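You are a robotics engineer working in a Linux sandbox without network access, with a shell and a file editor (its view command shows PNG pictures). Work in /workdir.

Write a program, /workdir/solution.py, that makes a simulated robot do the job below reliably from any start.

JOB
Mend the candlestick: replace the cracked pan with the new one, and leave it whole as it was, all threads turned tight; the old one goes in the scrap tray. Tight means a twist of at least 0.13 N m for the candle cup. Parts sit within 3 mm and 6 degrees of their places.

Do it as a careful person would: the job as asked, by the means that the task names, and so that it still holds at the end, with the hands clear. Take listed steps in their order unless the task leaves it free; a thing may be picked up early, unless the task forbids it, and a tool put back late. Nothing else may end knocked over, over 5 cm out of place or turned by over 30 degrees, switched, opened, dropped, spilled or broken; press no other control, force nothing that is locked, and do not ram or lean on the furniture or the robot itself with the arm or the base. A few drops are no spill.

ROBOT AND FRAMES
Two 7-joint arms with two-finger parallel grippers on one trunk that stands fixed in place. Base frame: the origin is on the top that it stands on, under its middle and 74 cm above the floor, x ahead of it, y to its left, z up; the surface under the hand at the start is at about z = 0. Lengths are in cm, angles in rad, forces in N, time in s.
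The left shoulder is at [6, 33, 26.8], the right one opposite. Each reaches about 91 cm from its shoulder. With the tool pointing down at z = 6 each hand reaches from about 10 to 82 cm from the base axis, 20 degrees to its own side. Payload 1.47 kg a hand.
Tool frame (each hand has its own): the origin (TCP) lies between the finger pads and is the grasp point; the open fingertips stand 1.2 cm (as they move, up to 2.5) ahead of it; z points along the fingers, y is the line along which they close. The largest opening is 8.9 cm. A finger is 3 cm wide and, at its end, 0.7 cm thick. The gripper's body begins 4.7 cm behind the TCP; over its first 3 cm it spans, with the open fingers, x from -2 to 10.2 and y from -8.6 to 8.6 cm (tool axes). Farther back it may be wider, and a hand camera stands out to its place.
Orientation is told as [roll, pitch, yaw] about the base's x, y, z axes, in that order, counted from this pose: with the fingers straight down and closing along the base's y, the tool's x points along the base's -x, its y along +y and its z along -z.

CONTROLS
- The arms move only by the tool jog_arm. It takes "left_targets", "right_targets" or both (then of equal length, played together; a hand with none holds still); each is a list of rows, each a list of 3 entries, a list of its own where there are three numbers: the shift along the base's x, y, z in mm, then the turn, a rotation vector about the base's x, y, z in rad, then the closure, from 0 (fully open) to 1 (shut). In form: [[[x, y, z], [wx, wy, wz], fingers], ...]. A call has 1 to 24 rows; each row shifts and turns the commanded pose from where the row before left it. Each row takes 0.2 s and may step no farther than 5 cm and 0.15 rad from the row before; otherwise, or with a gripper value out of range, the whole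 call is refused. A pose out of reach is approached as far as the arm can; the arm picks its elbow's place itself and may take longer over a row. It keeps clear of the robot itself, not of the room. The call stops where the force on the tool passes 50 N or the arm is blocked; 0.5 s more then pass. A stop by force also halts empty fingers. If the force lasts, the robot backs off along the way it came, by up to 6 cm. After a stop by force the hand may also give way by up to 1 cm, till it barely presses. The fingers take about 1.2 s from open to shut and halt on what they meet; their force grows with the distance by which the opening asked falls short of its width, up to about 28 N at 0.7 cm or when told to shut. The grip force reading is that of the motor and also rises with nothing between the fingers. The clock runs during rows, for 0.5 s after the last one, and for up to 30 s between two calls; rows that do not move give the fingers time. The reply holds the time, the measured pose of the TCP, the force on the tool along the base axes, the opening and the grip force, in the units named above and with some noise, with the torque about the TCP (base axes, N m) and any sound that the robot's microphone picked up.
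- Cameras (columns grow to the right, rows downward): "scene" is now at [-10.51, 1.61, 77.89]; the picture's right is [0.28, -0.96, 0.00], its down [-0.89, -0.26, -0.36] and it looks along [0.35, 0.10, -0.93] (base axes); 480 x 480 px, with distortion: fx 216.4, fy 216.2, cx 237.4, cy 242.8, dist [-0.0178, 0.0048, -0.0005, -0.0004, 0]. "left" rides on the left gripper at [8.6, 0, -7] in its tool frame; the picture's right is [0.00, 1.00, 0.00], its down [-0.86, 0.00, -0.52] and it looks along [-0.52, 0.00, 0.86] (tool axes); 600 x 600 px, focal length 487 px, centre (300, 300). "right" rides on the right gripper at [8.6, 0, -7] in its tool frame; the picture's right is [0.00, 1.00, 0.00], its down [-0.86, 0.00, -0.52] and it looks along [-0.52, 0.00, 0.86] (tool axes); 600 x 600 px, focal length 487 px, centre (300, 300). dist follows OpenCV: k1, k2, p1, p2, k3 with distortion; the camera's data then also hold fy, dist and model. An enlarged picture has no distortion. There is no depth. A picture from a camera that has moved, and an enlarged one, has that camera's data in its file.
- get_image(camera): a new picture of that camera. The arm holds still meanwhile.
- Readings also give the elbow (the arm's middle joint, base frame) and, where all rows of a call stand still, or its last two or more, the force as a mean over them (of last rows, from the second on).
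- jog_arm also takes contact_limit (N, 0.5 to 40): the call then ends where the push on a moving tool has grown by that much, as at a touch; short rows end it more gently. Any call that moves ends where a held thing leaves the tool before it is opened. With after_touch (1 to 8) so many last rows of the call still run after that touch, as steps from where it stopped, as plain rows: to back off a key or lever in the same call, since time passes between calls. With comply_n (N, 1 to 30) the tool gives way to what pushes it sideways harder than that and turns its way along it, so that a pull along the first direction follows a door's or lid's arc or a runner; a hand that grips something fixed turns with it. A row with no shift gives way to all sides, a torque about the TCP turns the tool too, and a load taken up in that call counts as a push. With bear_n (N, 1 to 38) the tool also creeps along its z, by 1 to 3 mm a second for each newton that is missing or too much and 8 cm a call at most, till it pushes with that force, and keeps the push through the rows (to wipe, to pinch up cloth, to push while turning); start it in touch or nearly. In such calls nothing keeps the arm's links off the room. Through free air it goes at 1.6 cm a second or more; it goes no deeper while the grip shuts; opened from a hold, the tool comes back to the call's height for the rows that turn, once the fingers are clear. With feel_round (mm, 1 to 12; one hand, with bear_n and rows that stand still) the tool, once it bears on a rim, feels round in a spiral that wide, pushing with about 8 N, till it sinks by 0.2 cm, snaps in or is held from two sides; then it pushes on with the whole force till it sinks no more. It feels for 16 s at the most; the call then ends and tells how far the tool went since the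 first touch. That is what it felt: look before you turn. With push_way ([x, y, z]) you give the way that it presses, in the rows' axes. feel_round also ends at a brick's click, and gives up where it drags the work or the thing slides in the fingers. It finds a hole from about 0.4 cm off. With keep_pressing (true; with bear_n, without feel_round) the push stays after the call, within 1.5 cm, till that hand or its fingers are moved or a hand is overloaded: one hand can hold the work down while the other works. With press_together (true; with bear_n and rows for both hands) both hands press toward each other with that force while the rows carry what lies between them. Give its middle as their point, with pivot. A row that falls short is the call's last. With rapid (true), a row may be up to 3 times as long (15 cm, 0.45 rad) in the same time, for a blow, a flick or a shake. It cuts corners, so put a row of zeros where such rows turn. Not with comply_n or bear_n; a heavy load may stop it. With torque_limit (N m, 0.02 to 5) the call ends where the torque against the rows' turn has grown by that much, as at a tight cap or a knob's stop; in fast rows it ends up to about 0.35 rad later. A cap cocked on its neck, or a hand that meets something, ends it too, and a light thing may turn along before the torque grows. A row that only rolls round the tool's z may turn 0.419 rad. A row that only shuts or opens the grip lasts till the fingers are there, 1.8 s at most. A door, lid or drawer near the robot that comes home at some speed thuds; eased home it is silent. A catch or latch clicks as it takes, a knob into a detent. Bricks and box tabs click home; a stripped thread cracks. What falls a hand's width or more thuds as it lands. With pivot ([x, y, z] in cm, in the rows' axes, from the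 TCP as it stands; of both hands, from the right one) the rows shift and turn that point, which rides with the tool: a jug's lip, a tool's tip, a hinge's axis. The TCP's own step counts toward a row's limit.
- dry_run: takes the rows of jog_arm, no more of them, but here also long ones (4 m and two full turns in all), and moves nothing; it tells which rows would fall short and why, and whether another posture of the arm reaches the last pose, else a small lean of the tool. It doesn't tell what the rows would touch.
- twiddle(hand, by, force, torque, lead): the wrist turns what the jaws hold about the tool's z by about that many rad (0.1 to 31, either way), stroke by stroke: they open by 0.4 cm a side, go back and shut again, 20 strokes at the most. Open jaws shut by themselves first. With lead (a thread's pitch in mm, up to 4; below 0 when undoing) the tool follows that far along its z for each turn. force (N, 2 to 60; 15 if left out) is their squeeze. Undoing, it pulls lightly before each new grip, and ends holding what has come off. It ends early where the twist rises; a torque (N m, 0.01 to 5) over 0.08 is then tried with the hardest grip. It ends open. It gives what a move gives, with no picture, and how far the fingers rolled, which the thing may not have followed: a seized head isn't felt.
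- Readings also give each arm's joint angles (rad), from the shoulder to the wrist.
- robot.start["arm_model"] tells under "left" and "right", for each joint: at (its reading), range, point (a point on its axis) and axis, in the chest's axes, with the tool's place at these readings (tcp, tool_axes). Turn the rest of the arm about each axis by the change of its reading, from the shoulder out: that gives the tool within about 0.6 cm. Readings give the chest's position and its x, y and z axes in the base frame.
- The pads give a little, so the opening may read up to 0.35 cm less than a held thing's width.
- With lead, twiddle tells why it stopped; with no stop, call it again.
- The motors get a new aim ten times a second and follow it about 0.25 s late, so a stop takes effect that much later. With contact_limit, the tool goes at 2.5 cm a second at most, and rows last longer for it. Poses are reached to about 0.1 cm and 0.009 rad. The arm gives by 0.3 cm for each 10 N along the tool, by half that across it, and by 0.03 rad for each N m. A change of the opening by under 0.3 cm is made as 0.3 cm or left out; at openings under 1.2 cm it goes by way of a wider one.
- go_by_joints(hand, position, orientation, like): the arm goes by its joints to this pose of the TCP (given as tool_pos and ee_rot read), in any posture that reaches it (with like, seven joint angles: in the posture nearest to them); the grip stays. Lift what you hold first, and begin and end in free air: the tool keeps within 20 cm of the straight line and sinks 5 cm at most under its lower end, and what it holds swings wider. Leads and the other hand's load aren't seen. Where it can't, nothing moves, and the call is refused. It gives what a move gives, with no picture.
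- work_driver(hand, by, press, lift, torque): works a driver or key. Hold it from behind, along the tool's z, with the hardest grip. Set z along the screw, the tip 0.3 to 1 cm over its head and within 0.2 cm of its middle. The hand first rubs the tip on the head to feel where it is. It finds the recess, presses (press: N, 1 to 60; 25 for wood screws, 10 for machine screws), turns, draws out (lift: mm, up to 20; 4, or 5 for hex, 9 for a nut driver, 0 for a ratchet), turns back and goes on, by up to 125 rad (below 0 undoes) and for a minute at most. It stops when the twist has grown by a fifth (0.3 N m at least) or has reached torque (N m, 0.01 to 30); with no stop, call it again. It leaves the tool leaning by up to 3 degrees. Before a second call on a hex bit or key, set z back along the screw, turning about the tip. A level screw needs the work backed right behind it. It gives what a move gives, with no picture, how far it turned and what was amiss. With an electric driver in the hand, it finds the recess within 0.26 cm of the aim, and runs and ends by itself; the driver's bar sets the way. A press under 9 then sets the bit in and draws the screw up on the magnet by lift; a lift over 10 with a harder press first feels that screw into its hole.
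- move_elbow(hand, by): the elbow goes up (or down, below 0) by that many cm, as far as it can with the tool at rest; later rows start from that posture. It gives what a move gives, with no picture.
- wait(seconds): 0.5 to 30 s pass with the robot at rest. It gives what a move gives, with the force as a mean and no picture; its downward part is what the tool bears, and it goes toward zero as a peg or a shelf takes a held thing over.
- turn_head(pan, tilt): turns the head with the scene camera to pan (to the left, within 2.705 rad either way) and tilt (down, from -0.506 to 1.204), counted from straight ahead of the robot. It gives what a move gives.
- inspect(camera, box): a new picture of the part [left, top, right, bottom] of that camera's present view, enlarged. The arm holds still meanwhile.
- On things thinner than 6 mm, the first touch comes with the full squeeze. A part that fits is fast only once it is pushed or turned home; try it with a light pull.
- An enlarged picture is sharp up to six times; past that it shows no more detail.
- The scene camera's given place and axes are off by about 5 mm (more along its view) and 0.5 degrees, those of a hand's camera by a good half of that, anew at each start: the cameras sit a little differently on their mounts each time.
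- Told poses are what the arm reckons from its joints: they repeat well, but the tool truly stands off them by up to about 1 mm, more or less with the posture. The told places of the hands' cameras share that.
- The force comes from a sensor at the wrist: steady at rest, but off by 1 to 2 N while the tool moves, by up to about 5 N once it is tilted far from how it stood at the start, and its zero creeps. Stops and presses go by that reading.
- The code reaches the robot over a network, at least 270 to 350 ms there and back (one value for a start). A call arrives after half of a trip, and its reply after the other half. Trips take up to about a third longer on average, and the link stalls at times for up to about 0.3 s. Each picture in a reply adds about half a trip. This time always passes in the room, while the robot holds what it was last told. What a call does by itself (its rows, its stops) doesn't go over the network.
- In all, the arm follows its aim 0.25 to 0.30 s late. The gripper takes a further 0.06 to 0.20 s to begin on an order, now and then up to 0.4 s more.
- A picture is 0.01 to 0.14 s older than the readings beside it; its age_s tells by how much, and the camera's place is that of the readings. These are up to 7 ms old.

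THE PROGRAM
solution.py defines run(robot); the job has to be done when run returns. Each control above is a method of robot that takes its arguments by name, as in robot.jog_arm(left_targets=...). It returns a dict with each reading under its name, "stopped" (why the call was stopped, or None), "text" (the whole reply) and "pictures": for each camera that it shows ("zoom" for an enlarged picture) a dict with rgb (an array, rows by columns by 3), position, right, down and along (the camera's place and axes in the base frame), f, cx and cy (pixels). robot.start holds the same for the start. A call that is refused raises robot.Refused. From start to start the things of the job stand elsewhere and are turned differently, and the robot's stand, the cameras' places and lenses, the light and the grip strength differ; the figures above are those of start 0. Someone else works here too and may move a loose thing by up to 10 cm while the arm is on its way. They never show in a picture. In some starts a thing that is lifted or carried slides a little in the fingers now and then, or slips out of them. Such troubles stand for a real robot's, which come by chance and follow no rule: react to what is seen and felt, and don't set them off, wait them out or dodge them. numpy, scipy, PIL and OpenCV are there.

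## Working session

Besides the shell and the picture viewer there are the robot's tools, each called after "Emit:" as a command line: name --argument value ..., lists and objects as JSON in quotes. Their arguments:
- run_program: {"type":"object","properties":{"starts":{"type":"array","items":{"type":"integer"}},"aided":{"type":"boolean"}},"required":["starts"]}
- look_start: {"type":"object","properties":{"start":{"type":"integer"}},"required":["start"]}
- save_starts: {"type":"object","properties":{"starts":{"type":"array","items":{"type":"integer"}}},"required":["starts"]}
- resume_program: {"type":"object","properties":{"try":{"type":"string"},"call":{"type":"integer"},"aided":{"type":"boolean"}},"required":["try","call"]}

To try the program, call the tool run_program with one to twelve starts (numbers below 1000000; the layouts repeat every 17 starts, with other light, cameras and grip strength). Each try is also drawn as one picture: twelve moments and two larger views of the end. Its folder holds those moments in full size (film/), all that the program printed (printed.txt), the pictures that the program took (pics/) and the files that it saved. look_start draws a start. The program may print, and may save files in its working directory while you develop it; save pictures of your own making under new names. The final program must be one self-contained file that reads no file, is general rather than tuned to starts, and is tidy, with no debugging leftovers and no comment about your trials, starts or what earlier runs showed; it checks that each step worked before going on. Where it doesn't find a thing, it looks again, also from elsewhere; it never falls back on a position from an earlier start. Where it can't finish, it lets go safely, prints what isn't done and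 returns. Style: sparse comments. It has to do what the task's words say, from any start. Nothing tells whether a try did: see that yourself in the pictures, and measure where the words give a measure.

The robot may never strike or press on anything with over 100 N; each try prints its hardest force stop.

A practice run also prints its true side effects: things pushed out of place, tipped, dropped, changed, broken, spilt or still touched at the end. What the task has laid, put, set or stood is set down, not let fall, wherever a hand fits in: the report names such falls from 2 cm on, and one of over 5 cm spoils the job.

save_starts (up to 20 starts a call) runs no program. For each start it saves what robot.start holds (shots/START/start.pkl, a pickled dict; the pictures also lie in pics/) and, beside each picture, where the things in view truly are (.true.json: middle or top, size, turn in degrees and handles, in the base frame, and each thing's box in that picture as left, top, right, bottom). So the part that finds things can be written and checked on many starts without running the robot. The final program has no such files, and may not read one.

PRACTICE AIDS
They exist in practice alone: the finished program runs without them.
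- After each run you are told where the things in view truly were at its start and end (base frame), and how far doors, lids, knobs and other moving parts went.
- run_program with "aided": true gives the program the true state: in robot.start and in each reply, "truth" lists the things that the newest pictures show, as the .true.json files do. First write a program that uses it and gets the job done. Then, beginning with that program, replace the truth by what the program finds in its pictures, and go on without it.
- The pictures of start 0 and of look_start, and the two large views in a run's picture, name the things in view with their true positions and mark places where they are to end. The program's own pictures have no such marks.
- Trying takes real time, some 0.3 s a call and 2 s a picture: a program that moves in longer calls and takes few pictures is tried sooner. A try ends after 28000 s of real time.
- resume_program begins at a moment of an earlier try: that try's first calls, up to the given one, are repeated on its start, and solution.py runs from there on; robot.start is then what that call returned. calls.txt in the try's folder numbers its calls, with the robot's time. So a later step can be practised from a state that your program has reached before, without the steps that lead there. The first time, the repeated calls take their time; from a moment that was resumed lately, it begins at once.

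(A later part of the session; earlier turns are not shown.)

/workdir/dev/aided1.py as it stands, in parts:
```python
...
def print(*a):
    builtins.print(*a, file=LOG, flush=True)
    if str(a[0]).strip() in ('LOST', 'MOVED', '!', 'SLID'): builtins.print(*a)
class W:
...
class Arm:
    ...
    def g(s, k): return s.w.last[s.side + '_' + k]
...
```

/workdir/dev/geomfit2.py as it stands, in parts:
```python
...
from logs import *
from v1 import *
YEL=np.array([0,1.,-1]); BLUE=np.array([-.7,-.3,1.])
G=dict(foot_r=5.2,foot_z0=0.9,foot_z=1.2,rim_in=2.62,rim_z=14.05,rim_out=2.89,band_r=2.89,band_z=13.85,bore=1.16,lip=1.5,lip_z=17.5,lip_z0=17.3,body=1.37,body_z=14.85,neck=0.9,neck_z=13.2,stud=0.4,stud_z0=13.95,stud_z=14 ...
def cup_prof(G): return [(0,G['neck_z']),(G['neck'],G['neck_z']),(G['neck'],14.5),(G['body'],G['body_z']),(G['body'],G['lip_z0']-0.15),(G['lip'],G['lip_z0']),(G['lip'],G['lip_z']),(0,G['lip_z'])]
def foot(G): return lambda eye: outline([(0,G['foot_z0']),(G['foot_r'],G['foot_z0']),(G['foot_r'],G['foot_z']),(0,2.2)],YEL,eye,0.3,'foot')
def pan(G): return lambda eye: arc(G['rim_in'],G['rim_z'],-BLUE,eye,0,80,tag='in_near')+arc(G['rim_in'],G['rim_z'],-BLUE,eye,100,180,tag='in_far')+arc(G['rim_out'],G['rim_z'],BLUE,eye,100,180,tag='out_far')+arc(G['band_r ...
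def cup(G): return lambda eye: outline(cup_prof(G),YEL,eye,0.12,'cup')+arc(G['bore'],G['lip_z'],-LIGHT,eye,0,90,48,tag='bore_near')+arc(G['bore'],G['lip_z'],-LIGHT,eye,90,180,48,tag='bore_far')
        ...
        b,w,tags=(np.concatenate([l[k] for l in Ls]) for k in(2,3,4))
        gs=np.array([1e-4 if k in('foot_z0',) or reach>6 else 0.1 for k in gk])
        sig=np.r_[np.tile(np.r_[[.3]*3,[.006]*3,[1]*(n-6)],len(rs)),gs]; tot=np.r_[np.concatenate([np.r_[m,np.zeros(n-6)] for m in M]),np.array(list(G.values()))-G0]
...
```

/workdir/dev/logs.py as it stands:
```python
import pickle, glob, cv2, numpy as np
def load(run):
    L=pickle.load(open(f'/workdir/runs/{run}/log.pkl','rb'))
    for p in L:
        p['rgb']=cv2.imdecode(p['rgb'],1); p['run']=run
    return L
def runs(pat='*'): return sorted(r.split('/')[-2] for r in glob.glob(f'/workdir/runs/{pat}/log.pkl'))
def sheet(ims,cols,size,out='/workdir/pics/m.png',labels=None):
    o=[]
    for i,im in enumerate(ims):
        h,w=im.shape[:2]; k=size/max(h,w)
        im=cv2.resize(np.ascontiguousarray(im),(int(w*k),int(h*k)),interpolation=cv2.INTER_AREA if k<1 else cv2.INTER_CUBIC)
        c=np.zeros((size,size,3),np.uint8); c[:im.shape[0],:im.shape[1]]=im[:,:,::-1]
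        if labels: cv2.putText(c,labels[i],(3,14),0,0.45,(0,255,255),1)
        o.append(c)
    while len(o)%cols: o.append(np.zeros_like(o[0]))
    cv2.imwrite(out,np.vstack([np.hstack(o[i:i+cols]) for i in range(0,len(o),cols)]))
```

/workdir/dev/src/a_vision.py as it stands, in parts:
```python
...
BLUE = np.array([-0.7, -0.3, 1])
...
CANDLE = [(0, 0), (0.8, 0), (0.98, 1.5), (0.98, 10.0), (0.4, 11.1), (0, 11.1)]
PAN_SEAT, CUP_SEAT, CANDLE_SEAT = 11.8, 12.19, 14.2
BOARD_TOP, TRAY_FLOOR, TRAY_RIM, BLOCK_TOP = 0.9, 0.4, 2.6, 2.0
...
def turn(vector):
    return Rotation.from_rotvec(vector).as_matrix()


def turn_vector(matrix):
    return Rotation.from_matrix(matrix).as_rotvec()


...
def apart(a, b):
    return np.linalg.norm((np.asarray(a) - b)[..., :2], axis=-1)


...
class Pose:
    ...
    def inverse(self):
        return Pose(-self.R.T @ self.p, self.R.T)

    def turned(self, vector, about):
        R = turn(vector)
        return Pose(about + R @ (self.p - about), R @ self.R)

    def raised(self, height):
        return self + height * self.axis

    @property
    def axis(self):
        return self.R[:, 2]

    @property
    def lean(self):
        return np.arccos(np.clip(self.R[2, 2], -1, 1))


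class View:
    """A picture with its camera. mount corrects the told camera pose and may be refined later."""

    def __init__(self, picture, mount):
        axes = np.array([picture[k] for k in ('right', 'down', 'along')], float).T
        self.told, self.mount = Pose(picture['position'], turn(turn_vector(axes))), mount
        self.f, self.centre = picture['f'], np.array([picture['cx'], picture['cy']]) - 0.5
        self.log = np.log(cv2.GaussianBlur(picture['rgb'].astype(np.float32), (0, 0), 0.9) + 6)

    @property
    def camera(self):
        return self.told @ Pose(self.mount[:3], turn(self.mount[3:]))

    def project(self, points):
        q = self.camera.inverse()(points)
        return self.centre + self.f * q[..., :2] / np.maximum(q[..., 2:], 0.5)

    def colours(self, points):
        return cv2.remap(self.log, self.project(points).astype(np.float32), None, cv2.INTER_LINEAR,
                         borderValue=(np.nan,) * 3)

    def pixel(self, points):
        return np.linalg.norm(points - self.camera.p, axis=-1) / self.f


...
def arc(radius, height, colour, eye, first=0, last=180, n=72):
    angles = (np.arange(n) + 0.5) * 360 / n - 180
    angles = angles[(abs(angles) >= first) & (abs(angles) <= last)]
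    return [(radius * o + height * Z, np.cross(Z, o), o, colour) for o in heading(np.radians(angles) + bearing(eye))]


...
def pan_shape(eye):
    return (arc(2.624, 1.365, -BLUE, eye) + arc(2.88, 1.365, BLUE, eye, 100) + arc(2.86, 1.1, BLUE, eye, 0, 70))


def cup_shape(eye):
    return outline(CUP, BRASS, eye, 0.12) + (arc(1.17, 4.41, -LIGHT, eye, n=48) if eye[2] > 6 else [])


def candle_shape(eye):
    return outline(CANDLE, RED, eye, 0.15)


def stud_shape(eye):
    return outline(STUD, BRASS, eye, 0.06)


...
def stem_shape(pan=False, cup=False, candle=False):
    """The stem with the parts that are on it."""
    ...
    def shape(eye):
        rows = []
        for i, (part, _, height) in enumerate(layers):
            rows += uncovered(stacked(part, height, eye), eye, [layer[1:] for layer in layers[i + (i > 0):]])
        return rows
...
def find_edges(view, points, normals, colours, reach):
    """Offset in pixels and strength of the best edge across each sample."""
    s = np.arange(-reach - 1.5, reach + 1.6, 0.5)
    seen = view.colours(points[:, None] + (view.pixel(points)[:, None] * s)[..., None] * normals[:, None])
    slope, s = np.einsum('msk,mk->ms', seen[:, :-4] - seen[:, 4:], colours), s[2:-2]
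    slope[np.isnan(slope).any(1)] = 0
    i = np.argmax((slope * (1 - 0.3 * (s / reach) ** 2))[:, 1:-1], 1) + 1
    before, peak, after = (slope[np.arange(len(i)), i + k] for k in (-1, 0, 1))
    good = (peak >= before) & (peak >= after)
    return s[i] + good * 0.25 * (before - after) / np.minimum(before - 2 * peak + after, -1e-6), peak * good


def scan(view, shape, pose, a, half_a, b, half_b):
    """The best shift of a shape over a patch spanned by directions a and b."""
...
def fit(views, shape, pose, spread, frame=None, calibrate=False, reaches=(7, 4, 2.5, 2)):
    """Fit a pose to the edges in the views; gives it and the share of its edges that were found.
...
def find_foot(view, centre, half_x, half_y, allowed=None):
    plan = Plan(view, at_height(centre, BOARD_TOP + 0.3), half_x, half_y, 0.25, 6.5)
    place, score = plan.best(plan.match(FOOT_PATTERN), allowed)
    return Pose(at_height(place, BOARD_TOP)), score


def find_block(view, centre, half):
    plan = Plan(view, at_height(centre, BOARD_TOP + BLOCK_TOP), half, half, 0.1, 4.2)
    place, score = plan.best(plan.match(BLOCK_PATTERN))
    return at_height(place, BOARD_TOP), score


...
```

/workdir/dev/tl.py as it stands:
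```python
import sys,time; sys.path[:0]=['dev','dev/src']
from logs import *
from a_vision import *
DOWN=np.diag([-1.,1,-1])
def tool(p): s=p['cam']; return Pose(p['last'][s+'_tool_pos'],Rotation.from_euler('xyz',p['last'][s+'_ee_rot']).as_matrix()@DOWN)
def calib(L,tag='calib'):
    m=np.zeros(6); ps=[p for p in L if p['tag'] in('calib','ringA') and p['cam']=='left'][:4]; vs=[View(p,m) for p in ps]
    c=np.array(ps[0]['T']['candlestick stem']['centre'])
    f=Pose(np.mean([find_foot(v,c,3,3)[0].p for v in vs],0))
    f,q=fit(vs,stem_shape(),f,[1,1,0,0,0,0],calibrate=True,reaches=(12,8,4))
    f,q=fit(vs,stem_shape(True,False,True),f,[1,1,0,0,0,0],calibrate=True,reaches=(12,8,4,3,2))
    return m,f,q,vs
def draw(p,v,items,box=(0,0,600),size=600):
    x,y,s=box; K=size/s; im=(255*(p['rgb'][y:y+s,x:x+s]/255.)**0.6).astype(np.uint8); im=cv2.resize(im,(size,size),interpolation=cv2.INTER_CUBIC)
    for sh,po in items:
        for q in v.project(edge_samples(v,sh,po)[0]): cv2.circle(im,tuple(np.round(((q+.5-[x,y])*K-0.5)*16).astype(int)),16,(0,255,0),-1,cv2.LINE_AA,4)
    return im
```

View /workdir/pics/m.png

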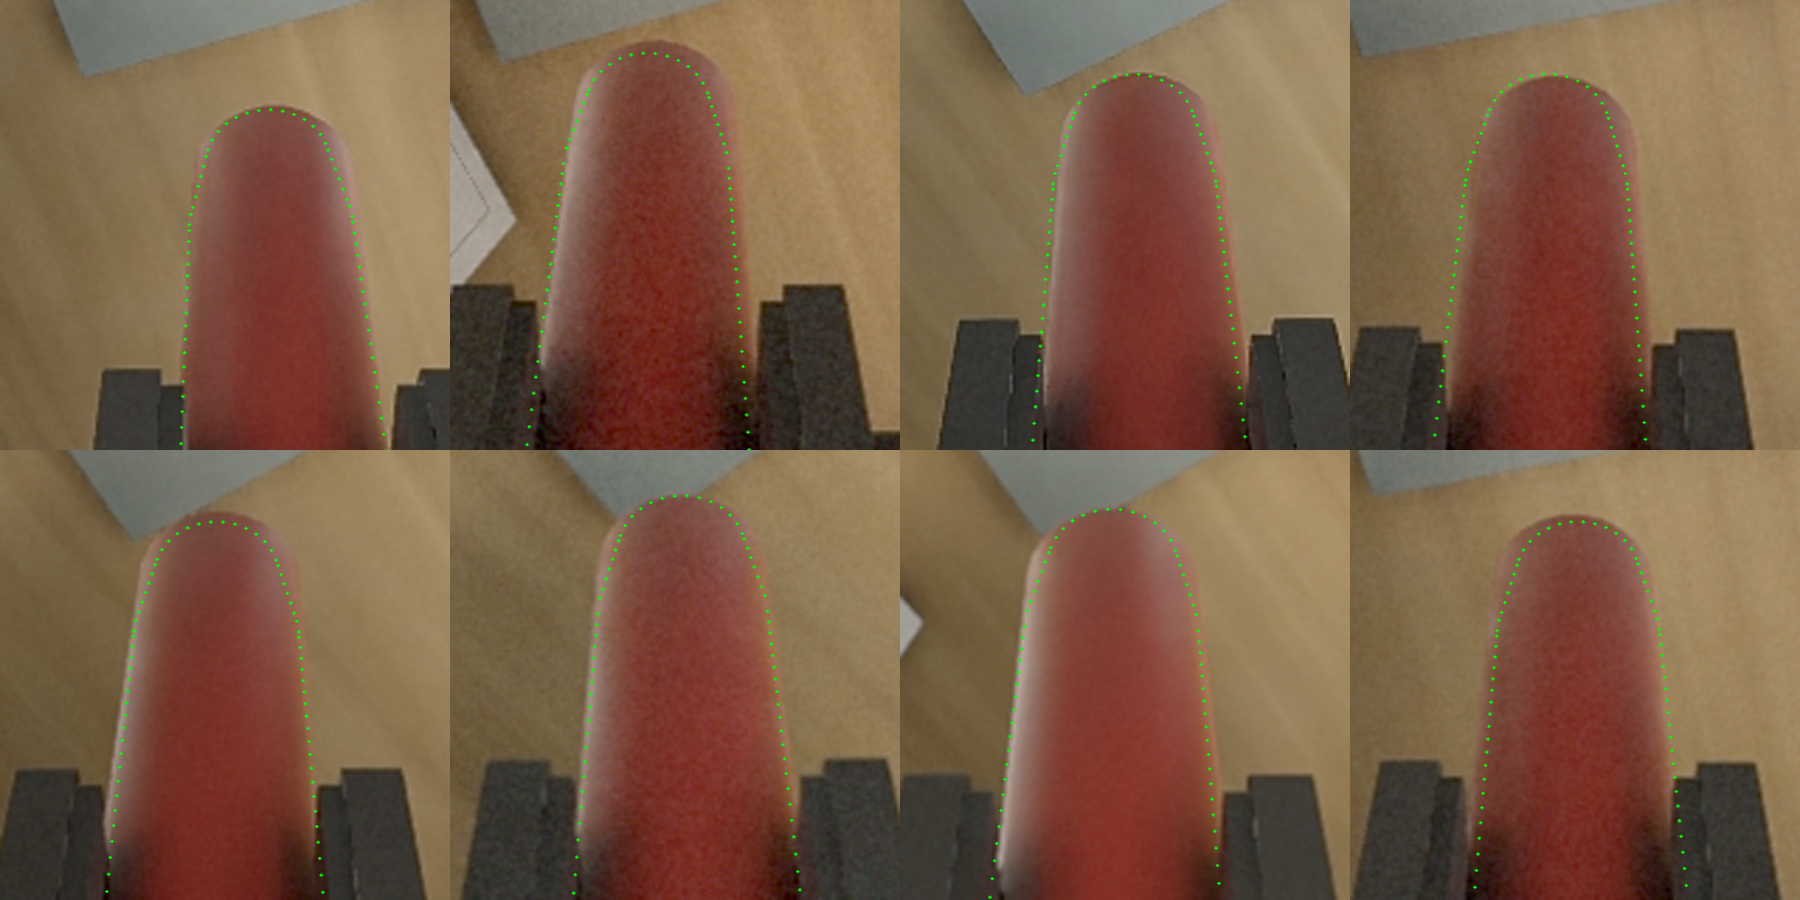

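```bash
cd /workdir; sed -i 's/^RED = .*/RED = np.array([1.0, -1.7, 0.7])/; s/^CANDLE = .*/CANDLE = [(0, 0), (0.9, 0), (0.98, 0.3), (0.98, 10.0), (0.4, 11.1), (0, 11.1)]/' dev/src/a_vision.py
cat > /tmp/a.py <<'E'
import sys; sys.path[:0]=['dev']
from tl import *
np.set_printoptions(suppress=True,linewidth=200)
D={'red candle':(candle_shape,8.4,[.15,.04,1,.01,.04,0]),'candle cup':(cup_shape,4.1,[.2,.04,1,.01,.05,0]),'cracked pan':(pan_shape,2.35,[.3,.05,1,.1,.2,0]),'new pan':(pan_shape,2.35,[.3,.05,1,.1,.2,0])}
res={k:[] for k in D}; Q={k:[] for k in D}
for r in runs():
    L=load(r); m,f,q,vs=calib(L); cur=[]
    for p in L:
        if ':' not in p['tag'] or p['cam']!='left': continue
        t,n=p['tag'].split(':')
        if t not in('grip','lift','carried','over'): continue
        if t=='grip': cur=[]; bad=False
        if p['last']['left_gripper_width']<1 or p['T'][n]['tilt']>8: bad=True
        if bad: continue
        sh,h,sp=D[n]; v=View(p,m); T=tool(p); po=T@Pose([0,0,h],DOWN)
        po=scan(v,sh,po,T.R[:,0],0.3,T.R[:,2],1.8)
        po,q=fit([v],sh,po,sp,T); l=T.inverse()@po
        half={'red candle':5.9,'candle cup':2.2}.get(n,.7)
        tz=T.p[2]-p['T'][n]['centre'][2]+half
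        cur.append(np.r_[l.p,np.degrees(l.axis[:2]),l.p[2]-tz,q]); Q[n].append(q)
        if t=='over': res[n].append(np.array(cur))
for n,a in res.items():
    a=np.array([x for x in a if len(x)==4]); print(n,len(a),'q min/5%/med',np.round(np.percentile(Q[n],[0,5,50]),2))
    for i,t in enumerate(('grip','lift','carried','over')): print('  ',t,'mean',np.round(a[:,i].mean(0),3),'sd',np.round(a[:,i].std(0),3))
    d=a[:,3]-a[:,2]; print('   over-carried sd',np.round(d.std(0),3),'max',np.round(abs(d).max(0),2))
E
python3 /tmp/a.py
```

```text
red candle 54 q min/5%/med [0.09 0.18 0.29]
   grip mean [-0.105  0.02   7.011 -0.226 -0.109 -1.388  0.229] sd [0.28  0.039 0.666 0.63  0.19  0.665 0.051]
   lift mean [ 0.015  0.007  8.498 -0.186 -0.024  0.093  0.32 ] sd [0.235 0.065 0.515 0.653 0.404 0.502 0.062]
   carried mean [-0.026  0.008  8.47  -0.082 -0.04   0.05   0.32 ] sd [0.224 0.055 0.466 0.599 0.343 0.459 0.058]
   over mean [-0.017 -0.001  8.76  -0.254  0.032  0.338  0.305] sd [0.236 0.046 0.496 0.693 0.296 0.491 0.063]
   over-carried sd [0.215 0.046 0.495 0.766 0.251 0.494 0.058] max [0.7  0.13 1.69 2.89 0.68 1.75 0.14]
candle cup 53 q min/5%/med [0.18 0.52 0.63]
   grip mean [-0.013 -0.006  4.089  0.032 -0.103 -0.011  0.583] sd [0.091 0.076 0.066 0.203 0.208 0.049 0.042]
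   lift mean [-0.001 -0.028  4.21   0.116 -0.08  -0.024  0.617] sd [0.1   0.079 0.158 0.191 0.208 0.069 0.107]
   carried mean [-0.019 -0.017  4.22   0.065 -0.119 -0.006  0.645] sd [0.085 0.082 0.135 0.242 0.251 0.043 0.063]
   over mean [-0.028 -0.016  4.225  0.123 -0.101 -0.008  0.662] sd [0.096 0.08  0.125 0.212 0.212 0.05  0.054]
   over-carried sd [0.038 0.043 0.037 0.14  0.127 0.044 0.056] max [0.12 0.18 0.1  0.47 0.58 0.1  0.2 ]
cracked pan 31 q min/5%/med [0.36 0.65 0.75]
   grip mean [ 0.068 -0.008  2.279 -0.547 -0.22  -0.068  0.748] sd [0.087 0.077 0.074 0.183 0.399 0.061 0.048]
   lift mean [ 0.072 -0.013  2.299 -0.582 -0.113 -0.084  0.732] sd [0.084 0.088 0.147 0.185 0.747 0.066 0.049]
   carried mean [ 0.033 -0.006  2.327 -0.465  0.01  -0.064  0.728] sd [0.118 0.081 0.158 0.262 0.729 0.062 0.101]
   over mean [ 0.067 -0.021  2.303 -0.479 -0.01  -0.075  0.794] sd [0.091 0.076 0.156 0.213 0.639 0.064 0.053]
   over-carried sd [0.082 0.038 0.071 0.212 0.578 0.073 0.095] max [0.34 0.1  0.26 0.89 2.38 0.25 0.42]
new pan 13 q min/5%/med [0.69 0.69 0.78]
   grip mean [ 0.042  0.008  2.296 -0.397  0.012 -0.062  0.791] sd [0.07  0.074 0.052 0.292 0.477 0.052 0.026]
   lift mean [ 0.03  -0.003  2.287 -0.409  0.053 -0.071  0.778] sd [0.069 0.07  0.068 0.251 0.46  0.068 0.047]
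   carried mean [ 0.03  -0.018  2.289 -0.511  0.143 -0.076  0.764] sd [0.126 0.064 0.06  0.211 0.577 0.06  0.039]
   over mean [ 0.044 -0.015  2.288 -0.52   0.097 -0.074  0.765] sd [0.1   0.078 0.061 0.201 0.551 0.067 0.043]
   over-carried sd [0.039 0.037 0.039 0.111 0.104 0.048 0.028] max [0.09 0.11 0.1  0.31 0.22 0.11 0.05]
```

```bash
cd /workdir; cat > /tmp/b.py <<'E'
import sys; sys.path[:0]=['dev']
from tl import *
np.set_printoptions(suppress=True,linewidth=200)
A=[]
for i in range(17):
    s=pickle.load(open(f'shots/{i}/start.pkl','rb'))
    for c in('left','right'):
        p=dict(s['pictures'][c],cam=c,last=s); m=tool(p).inverse()@View(p,np.zeros(6)).told; A.append(np.r_[m.p,m.R.ravel()])
print(np.round(np.mean(A,0),4),np.round(np.std(A,0),4))
m=np.mean(A,0); M=Pose(m[:3],turn(turn_vector(m[3:].reshape(3,3))))
for r in runs()[3:5]:
    for p in load(r)[1:14]:
        t=View(p,np.zeros(6)).told@M.inverse(); d=tool(p); print(p['tag'],np.round(t.p-d.p,2),np.round(turn_vector(t.R@d.R.T),4),p['age_s'])
E
python3 /tmp/b.py
```

```text
[ 8.6352  0.0149 -7.0561  0.0002 -0.8559 -0.5172  1.      0.0001  0.0002 -0.0001 -0.5172  0.8559] [0.084  0.0805 0.0501 0.0009 0.0006 0.001  0.     0.001  0.0008 0.001  0.001  0.0006]
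calib [-0.12  0.03 -0.02] [-0.0016 -0.0004 -0.0001] 0.128
calib [-0.12  0.02 -0.02] [-0.0005 -0.0005 -0.0027] 0.119
calib [-0.14  0.03 -0.06] [-0.0007  0.0014  0.001 ] 0.127
hover:red candle [-0.12  0.06 -0.01] [-0.001  -0.0008  0.0011] 0.125
down:red candle [-0.11  0.02 -0.06] [-0.0005  0.0005 -0.0004] 0.127
grip:red candle [-0.11  0.02 -0.07] [-0.0004  0.0007 -0.0006] 0.137
lift:red candle [-0.1   0.04 -0.1 ] [-0.0006  0.001  -0.0005] 0.113
carried:red candle [-0.11 -0.02 -0.03] [ 0.0009  0.0007 -0.0007] 0.126
over:red candle [-0.1   0.   -0.05] [ 0.0003  0.0009 -0.0006] 0.108
set:red candle [-0.07 -0.01 -0.04] [-0.0003  0.0007 -0.0005] 0.132
left:red candle [-0.11  0.03 -0.04] [ 0.001   0.003  -0.0001] 0.107
hover:candle cup [-0.15 -0.   -0.02] [-0.001   0.0027 -0.001 ] 0.107
down:candle cup [-0.13  0.01 -0.04] [-0.0016  0.0004  0.0008] 0.133
calib [ 0.11  0.07 -0.07] [-0.0015  0.0009 -0.0022] 0.044
calib [ 0.06  0.05 -0.05] [ 0.0005 -0.0005 -0.0038] 0.036
calib [ 0.06  0.12 -0.04] [ 0.     -0.0005 -0.0038] 0.031
hover:red candle [ 0.07  0.03 -0.04] [-0.0004 -0.0007 -0.0005] 0.046
down:red candle [ 0.1   0.07 -0.02] [-0.0005 -0.0016 -0.0008] 0.048
grip:red candle [ 0.09  0.07 -0.04] [ 0.0004 -0.0017 -0.001 ] 0.045
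lift:red candle [ 0.11  0.06 -0.05] [ 0.0015 -0.0008 -0.002 ] 0.024
carried:red candle [ 0.05  0.05 -0.07] [ 0.0014 -0.0005 -0.0006] 0.021
over:red candle [ 0.09  0.09 -0.08] [ 0.     -0.0006 -0.0008] 0.047
set:red candle [ 0.12  0.03 -0.07] [ 0.0005 -0.001  -0.0008] 0.042
left:red candle [ 0.09  0.06 -0.04] [ 0.0005  0.0001 -0.0009] 0.047
hover:candle cup [ 0.08  0.04 -0.05] [-0.0008  0.0008 -0.0026] 0.035
down:candle cup [ 0.08  0.06 -0.05] [-0.0001 -0.0021  0.0006] 0.018
```

```bash
cd /workdir; cat > /tmp/b.py <<'E'
import sys; sys.path[:0]=['dev']
from tl import *
np.set_printoptions(suppress=True,linewidth=200)
S=[];W=[];B=[]
for r in runs():
    L=[p for p in pickle.load(open(f'runs/{r}/log.pkl','rb')) if p['cam']=='left']
    A=[];b=[]
    for p in L:
        T=tool(p); A.append(np.c_[T.R[:,:2],np.eye(3)]); b.append(np.array(p['position'])-T.p)
        W.append(T.R.T@np.array(p['along']))
    x=np.linalg.lstsq(np.vstack(A),np.concatenate(b),rcond=None)[0]; S.append(x); B.append((np.concatenate(b)-np.vstack(A)@x).reshape(-1,3).std(0))
print(np.mean(S,0),np.std(S,0),np.mean(B,0),np.mean(W,0),np.std(W,0))
E
python3 /tmp/b.py
```

```text
[8.62516282 0.00227083 0.00066253 0.00637196 7.00477974] [0.00803203 0.00500069 0.06815751 0.07085053 0.00605556] [0.03185342 0.03294571 0.02674515] [-0.51717315  0.00006288  0.85588461] [0.00102275 0.00136155 0.00062002]
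```

```bash
cd /workdir; python3 - <<'E'
s=open('dev/src/a_vision.py').read()
s=s.replace('''class View:''','''CAMERA_ON_TOOL = Pose([8.625, 0, -7.005], turn(-0.5436 * Y) @ turn(np.pi / 2 * Z))


class View:''')
s=s.replace('''    def project(self, points):''','''    @property
    def tool(self):
        return self.told @ CAMERA_ON_TOOL.inverse()

    def project(self, points):''')
open('dev/src/a_vision.py','w').write(s)
E
cat > dev/t_hand.py <<'E'
import sys; sys.path[:0]=['dev']
from tl import *
import a_vision
np.set_printoptions(suppress=True,linewidth=200)
def find_edges2(view, points, normals, colours, reach):
    s = np.arange(-reach - 3.5, reach + 3.6, 0.5)
    seen = view.colours(points[:, None] + (view.pixel(points)[:, None] * s)[..., None] * normals[:, None])
    wide = np.einsum('msk,mk->ms', seen[:, :-12] - seen[:, 12:], colours)
    d = seen[:, 4:-8] - seen[:, 8:-4]
    sharp = np.einsum('msk,mk->ms', d, colours)
    if MODE==1: slope = np.linalg.norm(d,axis=2)*np.clip(wide/0.25,0,1)
    if MODE==2: slope = (np.linalg.norm(d,axis=2)*0.5+0.5*np.maximum(sharp,0))*np.clip(wide/0.25,0,1)
    s=s[6:-6]
    slope[np.isnan(slope).any(1)] = 0
    i = np.argmax((slope * (1 - 0.3 * (s / reach) ** 2))[:, 1:-1], 1) + 1
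    before, peak, after = (slope[np.arange(len(i)), i + k] for k in (-1, 0, 1))
    good = (peak >= before) & (peak >= after)
    return s[i] + good * 0.25 * (before - after) / np.minimum(before - 2 * peak + after, -1e-6), peak * good
MODE=int(sys.argv[1])
if MODE: a_vision.find_edges=find_edges2
D={'red candle':(candle_shape,8.4,[.15,.04,1,.01,.04,0]),'candle cup':(cup_shape,4.1,[.2,.04,1,.01,.05,0]),'cracked pan':(pan_shape,2.35,[.3,.05,1,.1,.2,0]),'new pan':(pan_shape,2.35,[.3,.05,1,.1,.2,0])}
res={k:[] for k in D}; Q={k:[] for k in D}
for r in runs():
    L=load(r); m,f,q,vs=calib(L); cur=[]
    for p in L:
        if ':' not in p['tag'] or p['cam']!='left': continue
        t,n=p['tag'].split(':')
        if t not in('grip','lift','carried','over'): continue
        if t=='grip': cur=[]; bad=False
        if p['last']['left_gripper_width']<1 or p['T'][n]['tilt']>8: bad=True
        if bad: continue
        sh,h,sp=D[n]; v=View(p,m); T=v.tool; po=T@Pose([0,0,h],DOWN)
        po=scan(v,sh,po,T.R[:,0],0.01 if n=='red candle' else 0.3,T.R[:,2],1.8)
        po,q=fit([v],sh,po,sp,T); l=T.inverse()@po
        half={'red candle':5.9,'candle cup':2.2}.get(n,.7)
        tz=T.p[2]-p['T'][n]['centre'][2]+half
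        cur.append(np.r_[l.p,np.degrees(l.axis[:2]),l.p[2]-tz,q]); Q[n].append(q)
        if t=='over': res[n].append(np.array(cur))
for n,a in res.items():
    a=np.array([x for x in a if len(x)==4]); print(n,len(a),'q min/5%/med',np.round(np.percentile(Q[n],[0,5,50]),2))
    for i,t in ((3,'over'),): print('  ',t,'mean',np.round(a[:,i].mean(0),3),'sd',np.round(a[:,i].std(0),3))
    d=a[:,3]-a[:,2]; print('   over-carried sd',np.round(d.std(0),3),'max',np.round(abs(d).max(0),2))
E
for m in 0 1 2; do python3 dev/t_hand.py $m > /tmp/o$m.txt & done; wait; cat /tmp/o0.txt; echo; cat /tmp/o1.txt; echo; cat /tmp/o2.txt
```

```text
red candle 54 q min/5%/med [0.08 0.17 0.28]
   over mean [ 0.083 -0.008  8.529 -0.21   0.081  0.106  0.28 ] sd [0.094 0.044 0.377 0.579 0.239 0.394 0.065]
   over-carried sd [0.133 0.04  0.427 0.756 0.268 0.432 0.072] max [0.32 0.13 1.42 2.08 0.8  1.46 0.22]
candle cup 53 q min/5%/med [0.46 0.53 0.63]
   over mean [-0.036 -0.013  4.222  0.138 -0.111 -0.007  0.659] sd [0.059 0.017 0.121 0.188 0.172 0.051 0.052]
   over-carried sd [0.017 0.006 0.012 0.113 0.074 0.044 0.048] max [0.04 0.02 0.03 0.45 0.26 0.1  0.14]
cracked pan 31 q min/5%/med [0.53 0.67 0.77]
   over mean [ 0.069 -0.018  2.301 -0.464  0.006 -0.077  0.791] sd [0.05  0.02  0.153 0.211 0.607 0.065 0.059]
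   over-carried sd [0.008 0.003 0.007 0.12  0.149 0.043 0.05 ] max [0.03 0.01 0.03 0.28 0.51 0.09 0.15]
new pan 13 q min/5%/med [0.7  0.72 0.79]
   over mean [ 0.058 -0.014  2.278 -0.531  0.103 -0.073  0.769] sd [0.068 0.018 0.058 0.218 0.475 0.066 0.036]
   over-carried sd [0.008 0.001 0.006 0.071 0.095 0.049 0.042] max [0.02 0.   0.02 0.13 0.24 0.11 0.08]

red candle 54 q min/5%/med [0.17 0.28 0.41]
   over mean [-0.054 -0.035  8.685  0.201  0.209  0.262  0.437] sd [0.093 0.04  0.368 0.572 0.237 0.348 0.065]
   over-carried sd [0.127 0.04  0.384 0.815 0.255 0.393 0.058] max [0.33 0.12 1.14 2.08 0.63 1.18 0.12]
candle cup 53 q min/5%/med [0.49 0.55 0.65]
   over mean [ 0.009 -0.005  4.255 -0.049 -0.097  0.026  0.669] sd [0.059 0.018 0.119 0.189 0.167 0.052 0.049]
   over-carried sd [0.014 0.009 0.013 0.096 0.107 0.041 0.038] max [0.05 0.03 0.04 0.26 0.35 0.11 0.09]
cracked pan 31 q min/5%/med [0.62 0.67 0.74]
   over mean [ 0.006 -0.007  2.411 -0.015  0.031  0.033  0.755] sd [0.06  0.022 0.16  0.19  0.525 0.065 0.043]
   over-carried sd [0.012 0.002 0.008 0.13  0.164 0.042 0.045] max [0.05 0.01 0.02 0.4  0.49 0.09 0.11]
new pan 13 q min/5%/med [0.64 0.68 0.74]
   over mean [-0.015 -0.005  2.398 -0.057  0.011  0.047  0.717] sd [0.068 0.018 0.071 0.206 0.435 0.072 0.018]
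   over-carried sd [0.006 0.001 0.004 0.119 0.084 0.047 0.035] max [0.02 0.   0.01 0.33 0.19 0.1  0.07]

red candle 54 q min/5%/med [0.17 0.24 0.38]
   over mean [ 0.007 -0.031  8.563  0.015  0.173  0.14   0.408] sd [0.126 0.044 0.399 0.71  0.266 0.416 0.067]
   over-carried sd [0.145 0.035 0.443 0.899 0.228 0.453 0.066] max [0.49 0.09 1.44 2.04 0.57 1.48 0.16]
candle cup 53 q min/5%/med [0.49 0.55 0.64]
   over mean [-0.002 -0.01   4.236  0.012 -0.113  0.008  0.661] sd [0.057 0.016 0.121 0.189 0.17  0.05  0.045]
   over-carried sd [0.014 0.007 0.014 0.098 0.088 0.043 0.036] max [0.05 0.02 0.06 0.27 0.28 0.11 0.1 ]
cracked pan 31 q min/5%/med [0.61 0.68 0.74]
   over mean [ 0.03  -0.013  2.369 -0.145  0.084 -0.009  0.765] sd [0.059 0.02  0.161 0.176 0.586 0.067 0.049]
   over-carried sd [0.009 0.003 0.006 0.126 0.153 0.04  0.043] max [0.03 0.01 0.02 0.36 0.49 0.09 0.08]
new pan 13 q min/5%/med [0.64 0.69 0.76]
   over mean [ 0.01  -0.011  2.359 -0.072  0.072  0.008  0.751] sd [0.064 0.016 0.062 0.196 0.436 0.07  0.029]
   over-carried sd [0.009 0.001 0.005 0.181 0.109 0.046 0.039] max [0.02 0.   0.01 0.63 0.25 0.1  0.1 ]
```

```bash
cd /workdir; python3 - <<'E'
s=open('dev/src/a_vision.py').read()
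a=s.index("    s = np.arange(-reach - 1.5"); b=s.index("    slope[np.isnan(slope)")
s=s[:a]+'''    s = np.arange(-reach - 3.5, reach + 3.6, 0.5)
    seen = view.colours(points[:, None] + (view.pixel(points)[:, None] * s)[..., None] * normals[:, None])
    contrast = np.einsum('msk,mk->ms', seen[:, :-12] - seen[:, 12:], colours)
    slope, s = np.linalg.norm(seen[:, 4:-8] - seen[:, 8:-4], axis=2) * np.clip(contrast / 0.25, 0, 1), s[6:-6]
'''+s[b:]
open('dev/src/a_vision.py','w').write(s)
s=open('dev/geomfit2.py').read()
s=s.replace("from v1 import *","""from v1 import *
sys.path.insert(0,'dev/src'); import a_vision
RED=a_vision.RED
def edges(v,P,N,W,reach):
    v.pixel=lambda P: np.linalg.norm(P-v.camera.p,axis=1)/v.f
    o,s=a_vision.find_edges(v,P,N,W,reach); return o,s,v.pixel(P),None""")
s=s.replace("foot_z0=0.9,","foot_z0=0.95,").replace("k in('foot_z0',)","k in('lip_z',)")
open('dev/geomfit2.py','w').write(s)
E
python3 dev/geomfit2.py
```

```text
{'foot_r': 5.157, 'foot_z0': 1.081, 'foot_z': 1.415, 'rim_in': 2.617, 'rim_z': 14.065, 'rim_out': 2.888, 'band_r': 2.874, 'band_z': 13.77, 'bore': 1.172, 'lip': 1.525, 'lip_z': 17.5, 'lip_z0': 17.169, 'body': 1.452, 'body_z': 14.924, 'neck': 0.923, 'neck_z': 13.103, 'stud': 0.378, 'stud_z0': 14.088, 'stud_z': 14.254, 'stud_tip': 0.307, 'sh_r': 1.2, 'sh_z': 12.7, 'c_r': 0.98, 'c_z': 25.157, 'c_r2': 0.438, 'c_z2': 26.162}
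014_start34 [ 0.09  0.14 -0.04] [ 0.08 -0.04 -0.01] sA[20.46  3.6 ] pA[20.47  3.61] sB[20.42  3.61] pB[20.42  3.61] sC[20.44  3.6 ] pC[20.43  3.58]
014_start37 [ 0.14  0.26 -0.29] [ 0.03 -0.17 -0.15] sA[26.12  0.64] pA[26.11  0.63] sB[26.13  0.65] pB[26.13  0.65] sC[26.16  0.55] pC[26.16  0.54]
014_start39 [-0.12  0.07  0.26] [ 0.04 -0.01 -0.07] sA[35.23  8.99] pA[35.24  8.99] sB[35.23  9.  ] pB[35.23  9.  ] sC[35.2   9.02] pC[35.21  9.01]
014_start40 [ 0.21 -0.08  0.03] [ 0.   -0.21 -0.12] sA[30.46  6.62] pA[30.45  6.62] sB[30.46  6.61] pB[30.46  6.61] sC[30.5   6.67] pC[30.49  6.67]
014_start45 [-0.2  -0.15  0.11] [0.31 0.12 0.16] sA[26.84  2.04] pA[26.84  2.04] sB[26.82  2.  ] pB[26.82  2.  ] sC[26.84  2.01] pC[26.85  2.  ]
014_start46 [ 0.09 -0.48 -0.29] [-0.15 -0.05 -0.04] sA[24.63 -3.73] pA[24.62 -3.74] sB[24.62 -3.71] pB[24.62 -3.71] sC[24.55 -3.82] pC[24.56 -3.86]
  bore_far n 1152 ok0.70 med -0.01 mad 0.35
 bore_near n 1152 ok0.75 med -0.00 mad 0.35
    cands0 n 1296 ok0.73 med -0.00 mad 0.21
    cands1 n  240 ok0.12 med 0.21 mad 0.65
    candv1 n  298 ok0.48 med 0.05 mad 0.46
    candv2 n  100 ok0.21 med -0.15 mad 0.33
     cups1 n   96 ok0.41 med 0.75 mad 0.52
     cups3 n 1056 ok0.59 med -0.04 mad 0.52
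     cups5 n   96 ok0.75 med 0.18 mad 0.41
     cupv1 n 1034 ok0.69 med -0.00 mad 0.42
     cupv3 n 1020 ok0.59 med -0.03 mad 0.48
     cupv5 n  542 ok0.61 med -0.03 mad 0.45
     cupv6 n 2098 ok0.82 med -0.01 mad 0.31
    footv1 n 3244 ok0.79 med -0.04 mad 0.36
    footv2 n 4632 ok0.81 med 0.01 mad 0.29
    in_far n 2641 ok0.75 med -0.00 mad 0.38
   in_near n 3840 ok0.80 med -0.01 mad 0.34
   out_far n 2750 ok0.79 med 0.00 mad 0.25
  out_near n 3360 ok0.73 med 0.01 mad 0.33
    studs0 n  960 ok0.68 med 0.04 mad 0.49
    studs1 n  192 ok0.72 med -0.04 mad 0.39
    studv1 n  434 ok0.68 med -0.02 mad 0.31
    studv2 n  478 ok0.78 med -0.00 mad 0.38
```

```bash
cd /workdir; python3 - <<'E'
import re
s=open('dev/src/a_vision.py').read()
def sub(a,b):
    global s
    s,n=re.subn(r'(?m)^'+a+r' = .*$',a+' = '+b,s); assert n==1,a
sub('FOOT','[(0, 0.18), (5.16, 0.18), (5.16, 0.515), (0, 1.3)]')
sub('STUD','[(0.378, 12.2), (0.378, 13.19), (0.307, 13.35), (0, 13.35)]')
sub('PAN','[(1.2, 0), (2.89, 0.55), (2.89, 1.365)]')
sub('CUP','[(0, 0), (0.92, 0), (0.92, 1.4), (1.45, 1.82), (1.45, 3.95), (1.525, 4.07), (1.525, 4.4), (0, 4.4)]')
sub('CANDLE','[(0, 0), (0.9, 0), (0.98, 0.3), (0.98, 10.06), (0.44, 11.06), (0, 11.06)]')
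s=s.replace("11.8, 12.19, 14.2","11.8, 12.2, 14.2")
s=s.replace("(arc(2.624, 1.365, -BLUE, eye) + arc(2.88, 1.365, BLUE, eye, 100) + arc(2.86, 1.1, BLUE, eye, 0, 70))","arc(2.617, 1.365, -BLUE, eye) + arc(2.888, 1.365, BLUE, eye, 100) + arc(2.874, 1.07, BLUE, eye, 0, 70)")
s=s.replace("arc(1.17, 4.41,","arc(1.172, 4.4,")
s=s.replace('''def stud_shape''','''def candle_end_shape(eye):
    return [row for row in candle_shape(eye) if row[0][2] < 5.5]


def stud_shape''')
open('dev/src/a_vision.py','w').write(s)
E
cat > /tmp/a.py <<'E'
import sys; sys.path[:0]=['dev']
from tl import *
np.set_printoptions(suppress=True,linewidth=200)
R={}
def add(k,v): R.setdefault(k,[]).append(v)
for r in runs():
    L=load(r); m,f,q,vs=calib(L); add('calib',[q]); e=f.p-L[1]['T']['candlestick stem']['centre']; e[2]=0; seen=set(); blk=None
    for p in L:
        if p['cam']!='left': continue
        t=p['tag']; T=p['T']; v=View(p,m)
        def loc(d): return v.tool.R.T@d
        def tr(n,h): return np.array(T[n]['centre'])-[0,0,h]+e
        second='left:red candle' in seen; seen.add(t)
        if t in('hover:red candle','down:red candle','left:red candle') and T['red candle']['tilt']<2:
            c=tr('red candle',5.9); g=scan(v,candle_shape,Pose(c+[.4,-.3,0]),X,1,Y,1)
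            po,q=fit([v],candle_shape,g,[.5,.5,.01,.003,.003,0],Pose(g.raised(6).p)); add(t+' z%d'%(c[2]>5),[*loc(po.raised(7.6).p-c-[0,0,7.6]),q])
        if t in('lift:red candle','carried:red candle','over:red candle') and p['last']['left_gripper_width']>1:
            c=tr('red candle',5.9); g=scan(v,candle_end_shape,v.tool@Pose([0,0,8.4],DOWN),v.tool.R[:,0],0,v.tool.axis,1.8)
            for nm,sp in(('z',[.01,.03,1,.005,.002,0]),('free',[.1,.03,1,.005,.03,0])):
                po,q=fit([v],candle_end_shape,g,sp,v.tool); add('held '+nm,[*loc(po.p-c),q])
        if t in('carried:red candle','over:red candle','set:red candle') and v.tool.p[2]<29 and apart(v.tool.p,f.p)>5:
            b=T['candlestick project board']; g,s=find_block(v,v.tool.p+[1,-1,0],4)
            po,q=fit([v],block_shape,Pose(g,turn(np.radians(b['yaw']+2)*Z)),[.5,.5,0,0,0,.05])
            if t[0]=='c': blk=po.p
            add('block '+t,[*loc(po.p-blk),*loc(g-blk)[:2],s,q])
        if t in('hover:candle cup','down:candle cup','left:candle cup','left:cup') and T['candle cup']['tilt']<2:
            c=tr('candle cup',2.2); g=scan(v,cup_shape,Pose(c+[.4,-.3,0]),X,1,Y,1)
            po,q=fit([v],cup_shape,g,[.5,.5,.3,.02,.02,0],Pose(g.raised(3).p)); add(t+' z%d'%(c[2]>5),[*loc(po.p-c),np.degrees(po.lean),q])
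        if t in('over:new pan','over:candle cup','down:candle cup','over:red candle','hover:cracked pan') and apart(v.tool.p,f.p)<2:
            c=tr('candlestick stem',6.7); g,s=find_foot(v,c,11,11)
            po,q=fit([v],stem_shape(),g,[.5,.5,0,0,0,0]); add('foot '+t,[*loc(po.p-c),s,q])
            if t in('over:candle cup','hover:cracked pan'):
                p2,q=fit([v],stud_shape,po,[.1,.1,0,0,0,0],reaches=(5,3,2)); add('stud-foot '+t,[*loc(p2.p-po.p),q])
for k,a in R.items():
    a=np.array(a); print('%28s'%k,len(a),'mean',np.round(a.mean(0),2),'sd',np.round(a.std(0),2),'max',np.round(abs(a[:,:-1]).max(0),2) if a.shape[1]>1 else '','qmin',np.round(a[:,-1].min(),2))
E
python3 /tmp/a.py; grep -h "!" runs/01[23]*/log.txt | sed 's/[0-9.-]\+/#/g' | sort | uniq -c | sort -rn | cut -c1-260 | head -12; grep -h -o "stopped[^\n]*" runs/012_start1/calls.txt | head -3;  python3 - <<'E'
import pickle
for r in('012_start1','012_start13','012_start5'):
    for p in pickle.load(open(f'/workdir/runs/{r}/log.pkl','rb')):
        if p['last']['stopped']: print(r,p['tag'],p['last']['stopped'],p['last']['left_force'])
E
```

```text
                       calib 32 mean [0.62] sd [0.03] max  qmin 0.52
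         hover:red candle z1 32 mean [-0.47  0.03  0.    0.36] sd [0.06 0.03 0.   0.06] max [0.64 0.1  0.  ] qmin 0.24
          down:red candle z1 32 mean [-0.11  0.01 -0.    0.33] sd [0.28 0.04 0.   0.06] max [0.78 0.16 0.  ] qmin 0.22
                      held z 162 mean [ 0.03 -0.03  0.04  0.53] sd [0.09 0.06 0.38 0.11] max [0.25 0.19 2.58] qmin 0.25
                   held free 162 mean [ 0.04 -0.02  0.02  0.55] sd [0.14 0.06 0.45 0.11] max [0.39 0.18 2.69] qmin 0.31
    block carried:red candle 32 mean [ 0.    0.    0.   -0.26  0.09  0.87  0.7 ] sd [0.   0.   0.   0.09 0.18 0.   0.09] max [0.   0.   0.   0.37 0.32 0.88] qmin 0.44
       block over:red candle 32 mean [ 0.66 -0.23 -0.    0.69 -0.28  0.83  0.14] sd [0.18 0.22 0.   0.08 0.24 0.02 0.08] max [0.95 0.65 0.01 0.82 0.64 0.87] qmin 0.01
        block set:red candle 32 mean [ 0.64 -0.14 -0.    0.7  -0.13  0.84  0.13] sd [0.27 0.18 0.   0.29 0.2  0.02 0.09] max [0.97 0.69 0.01 0.97 0.56 0.87] qmin 0.03
          left:red candle z0 31 mean [-0.42  0.02 -0.    0.46] sd [0.05 0.06 0.   0.06] max [0.54 0.12 0.  ] qmin 0.36
         hover:candle cup z1 32 mean [ 0.   -0.02  0.01  0.22  0.72] sd [0.03 0.03 0.04 0.1  0.05] max [0.09 0.09 0.09 0.47] qmin 0.63
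          down:candle cup z1 32 mean [ 0.03 -0.02 -0.    0.21  0.77] sd [0.03 0.03 0.04 0.09 0.06] max [0.09 0.07 0.1  0.45] qmin 0.57
        foot down:candle cup 32 mean [-0.92 -0.03 -0.    0.75  0.73] sd [2.91 0.18 0.01 0.04 0.16] max [10.09  0.72  0.02  0.83] qmin 0.24
          left:candle cup z0 31 mean [-0.01  0.02  0.03  0.4   0.71] sd [0.07 0.04 0.08 0.18 0.06] max [0.16 0.08 0.23 0.7 ] qmin 0.57
      foot hover:cracked pan 31 mean [ 0.02 -0.   -0.    0.63  0.75] sd [0.04 0.04 0.   0.02 0.04] max [0.11 0.09 0.   0.67] qmin 0.65
 stud-foot hover:cracked pan 31 mean [ 0.01 -0.02 -0.    0.58] sd [0.02 0.03 0.   0.1 ] max [0.04 0.1  0.  ] qmin 0.4
         hover:candle cup z0 26 mean [0.01 0.01 0.01 0.23 0.72] sd [0.06 0.05 0.06 0.26 0.05] max [0.14 0.11 0.2  1.49] qmin 0.64
          down:candle cup z0 23 mean [ 0.04 -0.01 -0.01  0.19  0.74] sd [0.05 0.06 0.04 0.1  0.06] max [0.13 0.12 0.09 0.4 ] qmin 0.56
        foot over:candle cup 22 mean [-0.    0.01  0.    0.63  0.74] sd [0.04 0.04 0.   0.02 0.04] max [0.07 0.09 0.   0.67] qmin 0.67
   stud-foot over:candle cup 22 mean [ 0.01 -0.01 -0.    0.77] sd [0.02 0.02 0.   0.08] max [0.05 0.05 0.  ] qmin 0.58
                 left:cup z1 20 mean [-0.   -0.02  0.03  0.22  0.7 ] sd [0.04 0.06 0.04 0.1  0.05] max [0.08 0.14 0.09 0.38] qmin 0.59
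         hover:red candle z0 22 mean [-0.42  0.03  0.    0.46] sd [0.07 0.06 0.   0.04] max [0.61 0.11 0.  ] qmin 0.37
          down:red candle z0 22 mean [-0.45 -0.   -0.    0.3 ] sd [0.29 0.09 0.   0.06] max [0.96 0.2  0.  ] qmin 0.23
        foot over:red candle 22 mean [ 0.02 -0.01  0.    0.6   0.73] sd [0.05 0.04 0.   0.01 0.04] max [0.11 0.1  0.   0.63] qmin 0.63
          left:red candle z1 21 mean [-0.46  0.03 -0.    0.39] sd [0.07 0.07 0.   0.05] max [0.64 0.18 0.  ] qmin 0.21
           foot over:new pan 15 mean [ 0.   -0.06  0.    0.77  0.79] sd [0.04 0.22 0.   0.02 0.17] max [0.09 0.86 0.   0.81] qmin 0.16
     13    ! # ['left hand out of reach, approached as far as the arm can: row # (row #: the arm would meet the other arm; short by # cm and # rad)']
      6    ! # ['heard: thud']
      5    ! # ['right hand out of reach, approached as far as the arm can: row # (row #: the arm would meet the other arm; short by # cm and # rad)']
012_start1 set:red candle stopped in row 12 (left hand): the force on the tool changed by as much as was asked; the commanded pose now lies on the row's line, as far along as the tool got [-0.4, 0.4, 0.8]
012_start13 set:red candle stopped in row 12 (left hand): the force on the tool changed by as much as was asked; the commanded pose now lies on the row's line, as far along as the tool got [-0.3, 0.2, 0.9]
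012_start13 set:candle cup stopped in row 12 (left hand): the force on the tool changed by as much as was asked; the commanded pose now lies on the row's line, as far along as the tool got [-0.8, 0.7, 0.7]
012_start13 set:cracked pan stopped in row 12 (left hand): the force on the tool changed by as much as was asked; the commanded pose now lies on the row's line, as far along as the tool got [0.1, 0.3, 0.7]
012_start13 set:new pan stopped in row 6 (left hand): the force on the tool changed by as much as was asked; the commanded pose now lies on the row's line, as far along as the tool got [0.0, 0.5, 0.0]
012_start5 set:red candle stopped in row 12 (left hand): the force on the tool changed by as much as was asked; the commanded pose now lies on the row's line, as far along as the tool got [-0.4, -0.1, 0.2]
012_start5 set:candle cup stopped in row 12 (left hand): the force on the tool changed by as much as was asked; the commanded pose now lies on the row's line, as far along as the tool got [-0.3, 0.0, -0.1]
012_start5 set:cracked pan stopped in row 12 (left hand): the force on the tool changed by as much as was asked; the commanded pose now lies on the row's line, as far along as the tool got [0.3, -0.2, 0.3]
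012_start5 set:new pan stopped in row 12 (left hand): the force on the tool changed by as much as was asked; the commanded pose now lies on the row's line, as far along as the tool got [0.3, -0.1, 0.4]
012_start5 set:candle cup stopped in row 12 (left hand): the force on the tool changed by as much as was asked; the commanded pose now lies on the row's line, as far along as the tool got [-0.6, 0.4, 0.3]
012_start5 set:red candle stopped in row 13 (left hand): the force on the tool changed by as much as was asked; the commanded pose now lies on the row's line, as far along as the tool got [-0.5, 0.1, 0.7]
```

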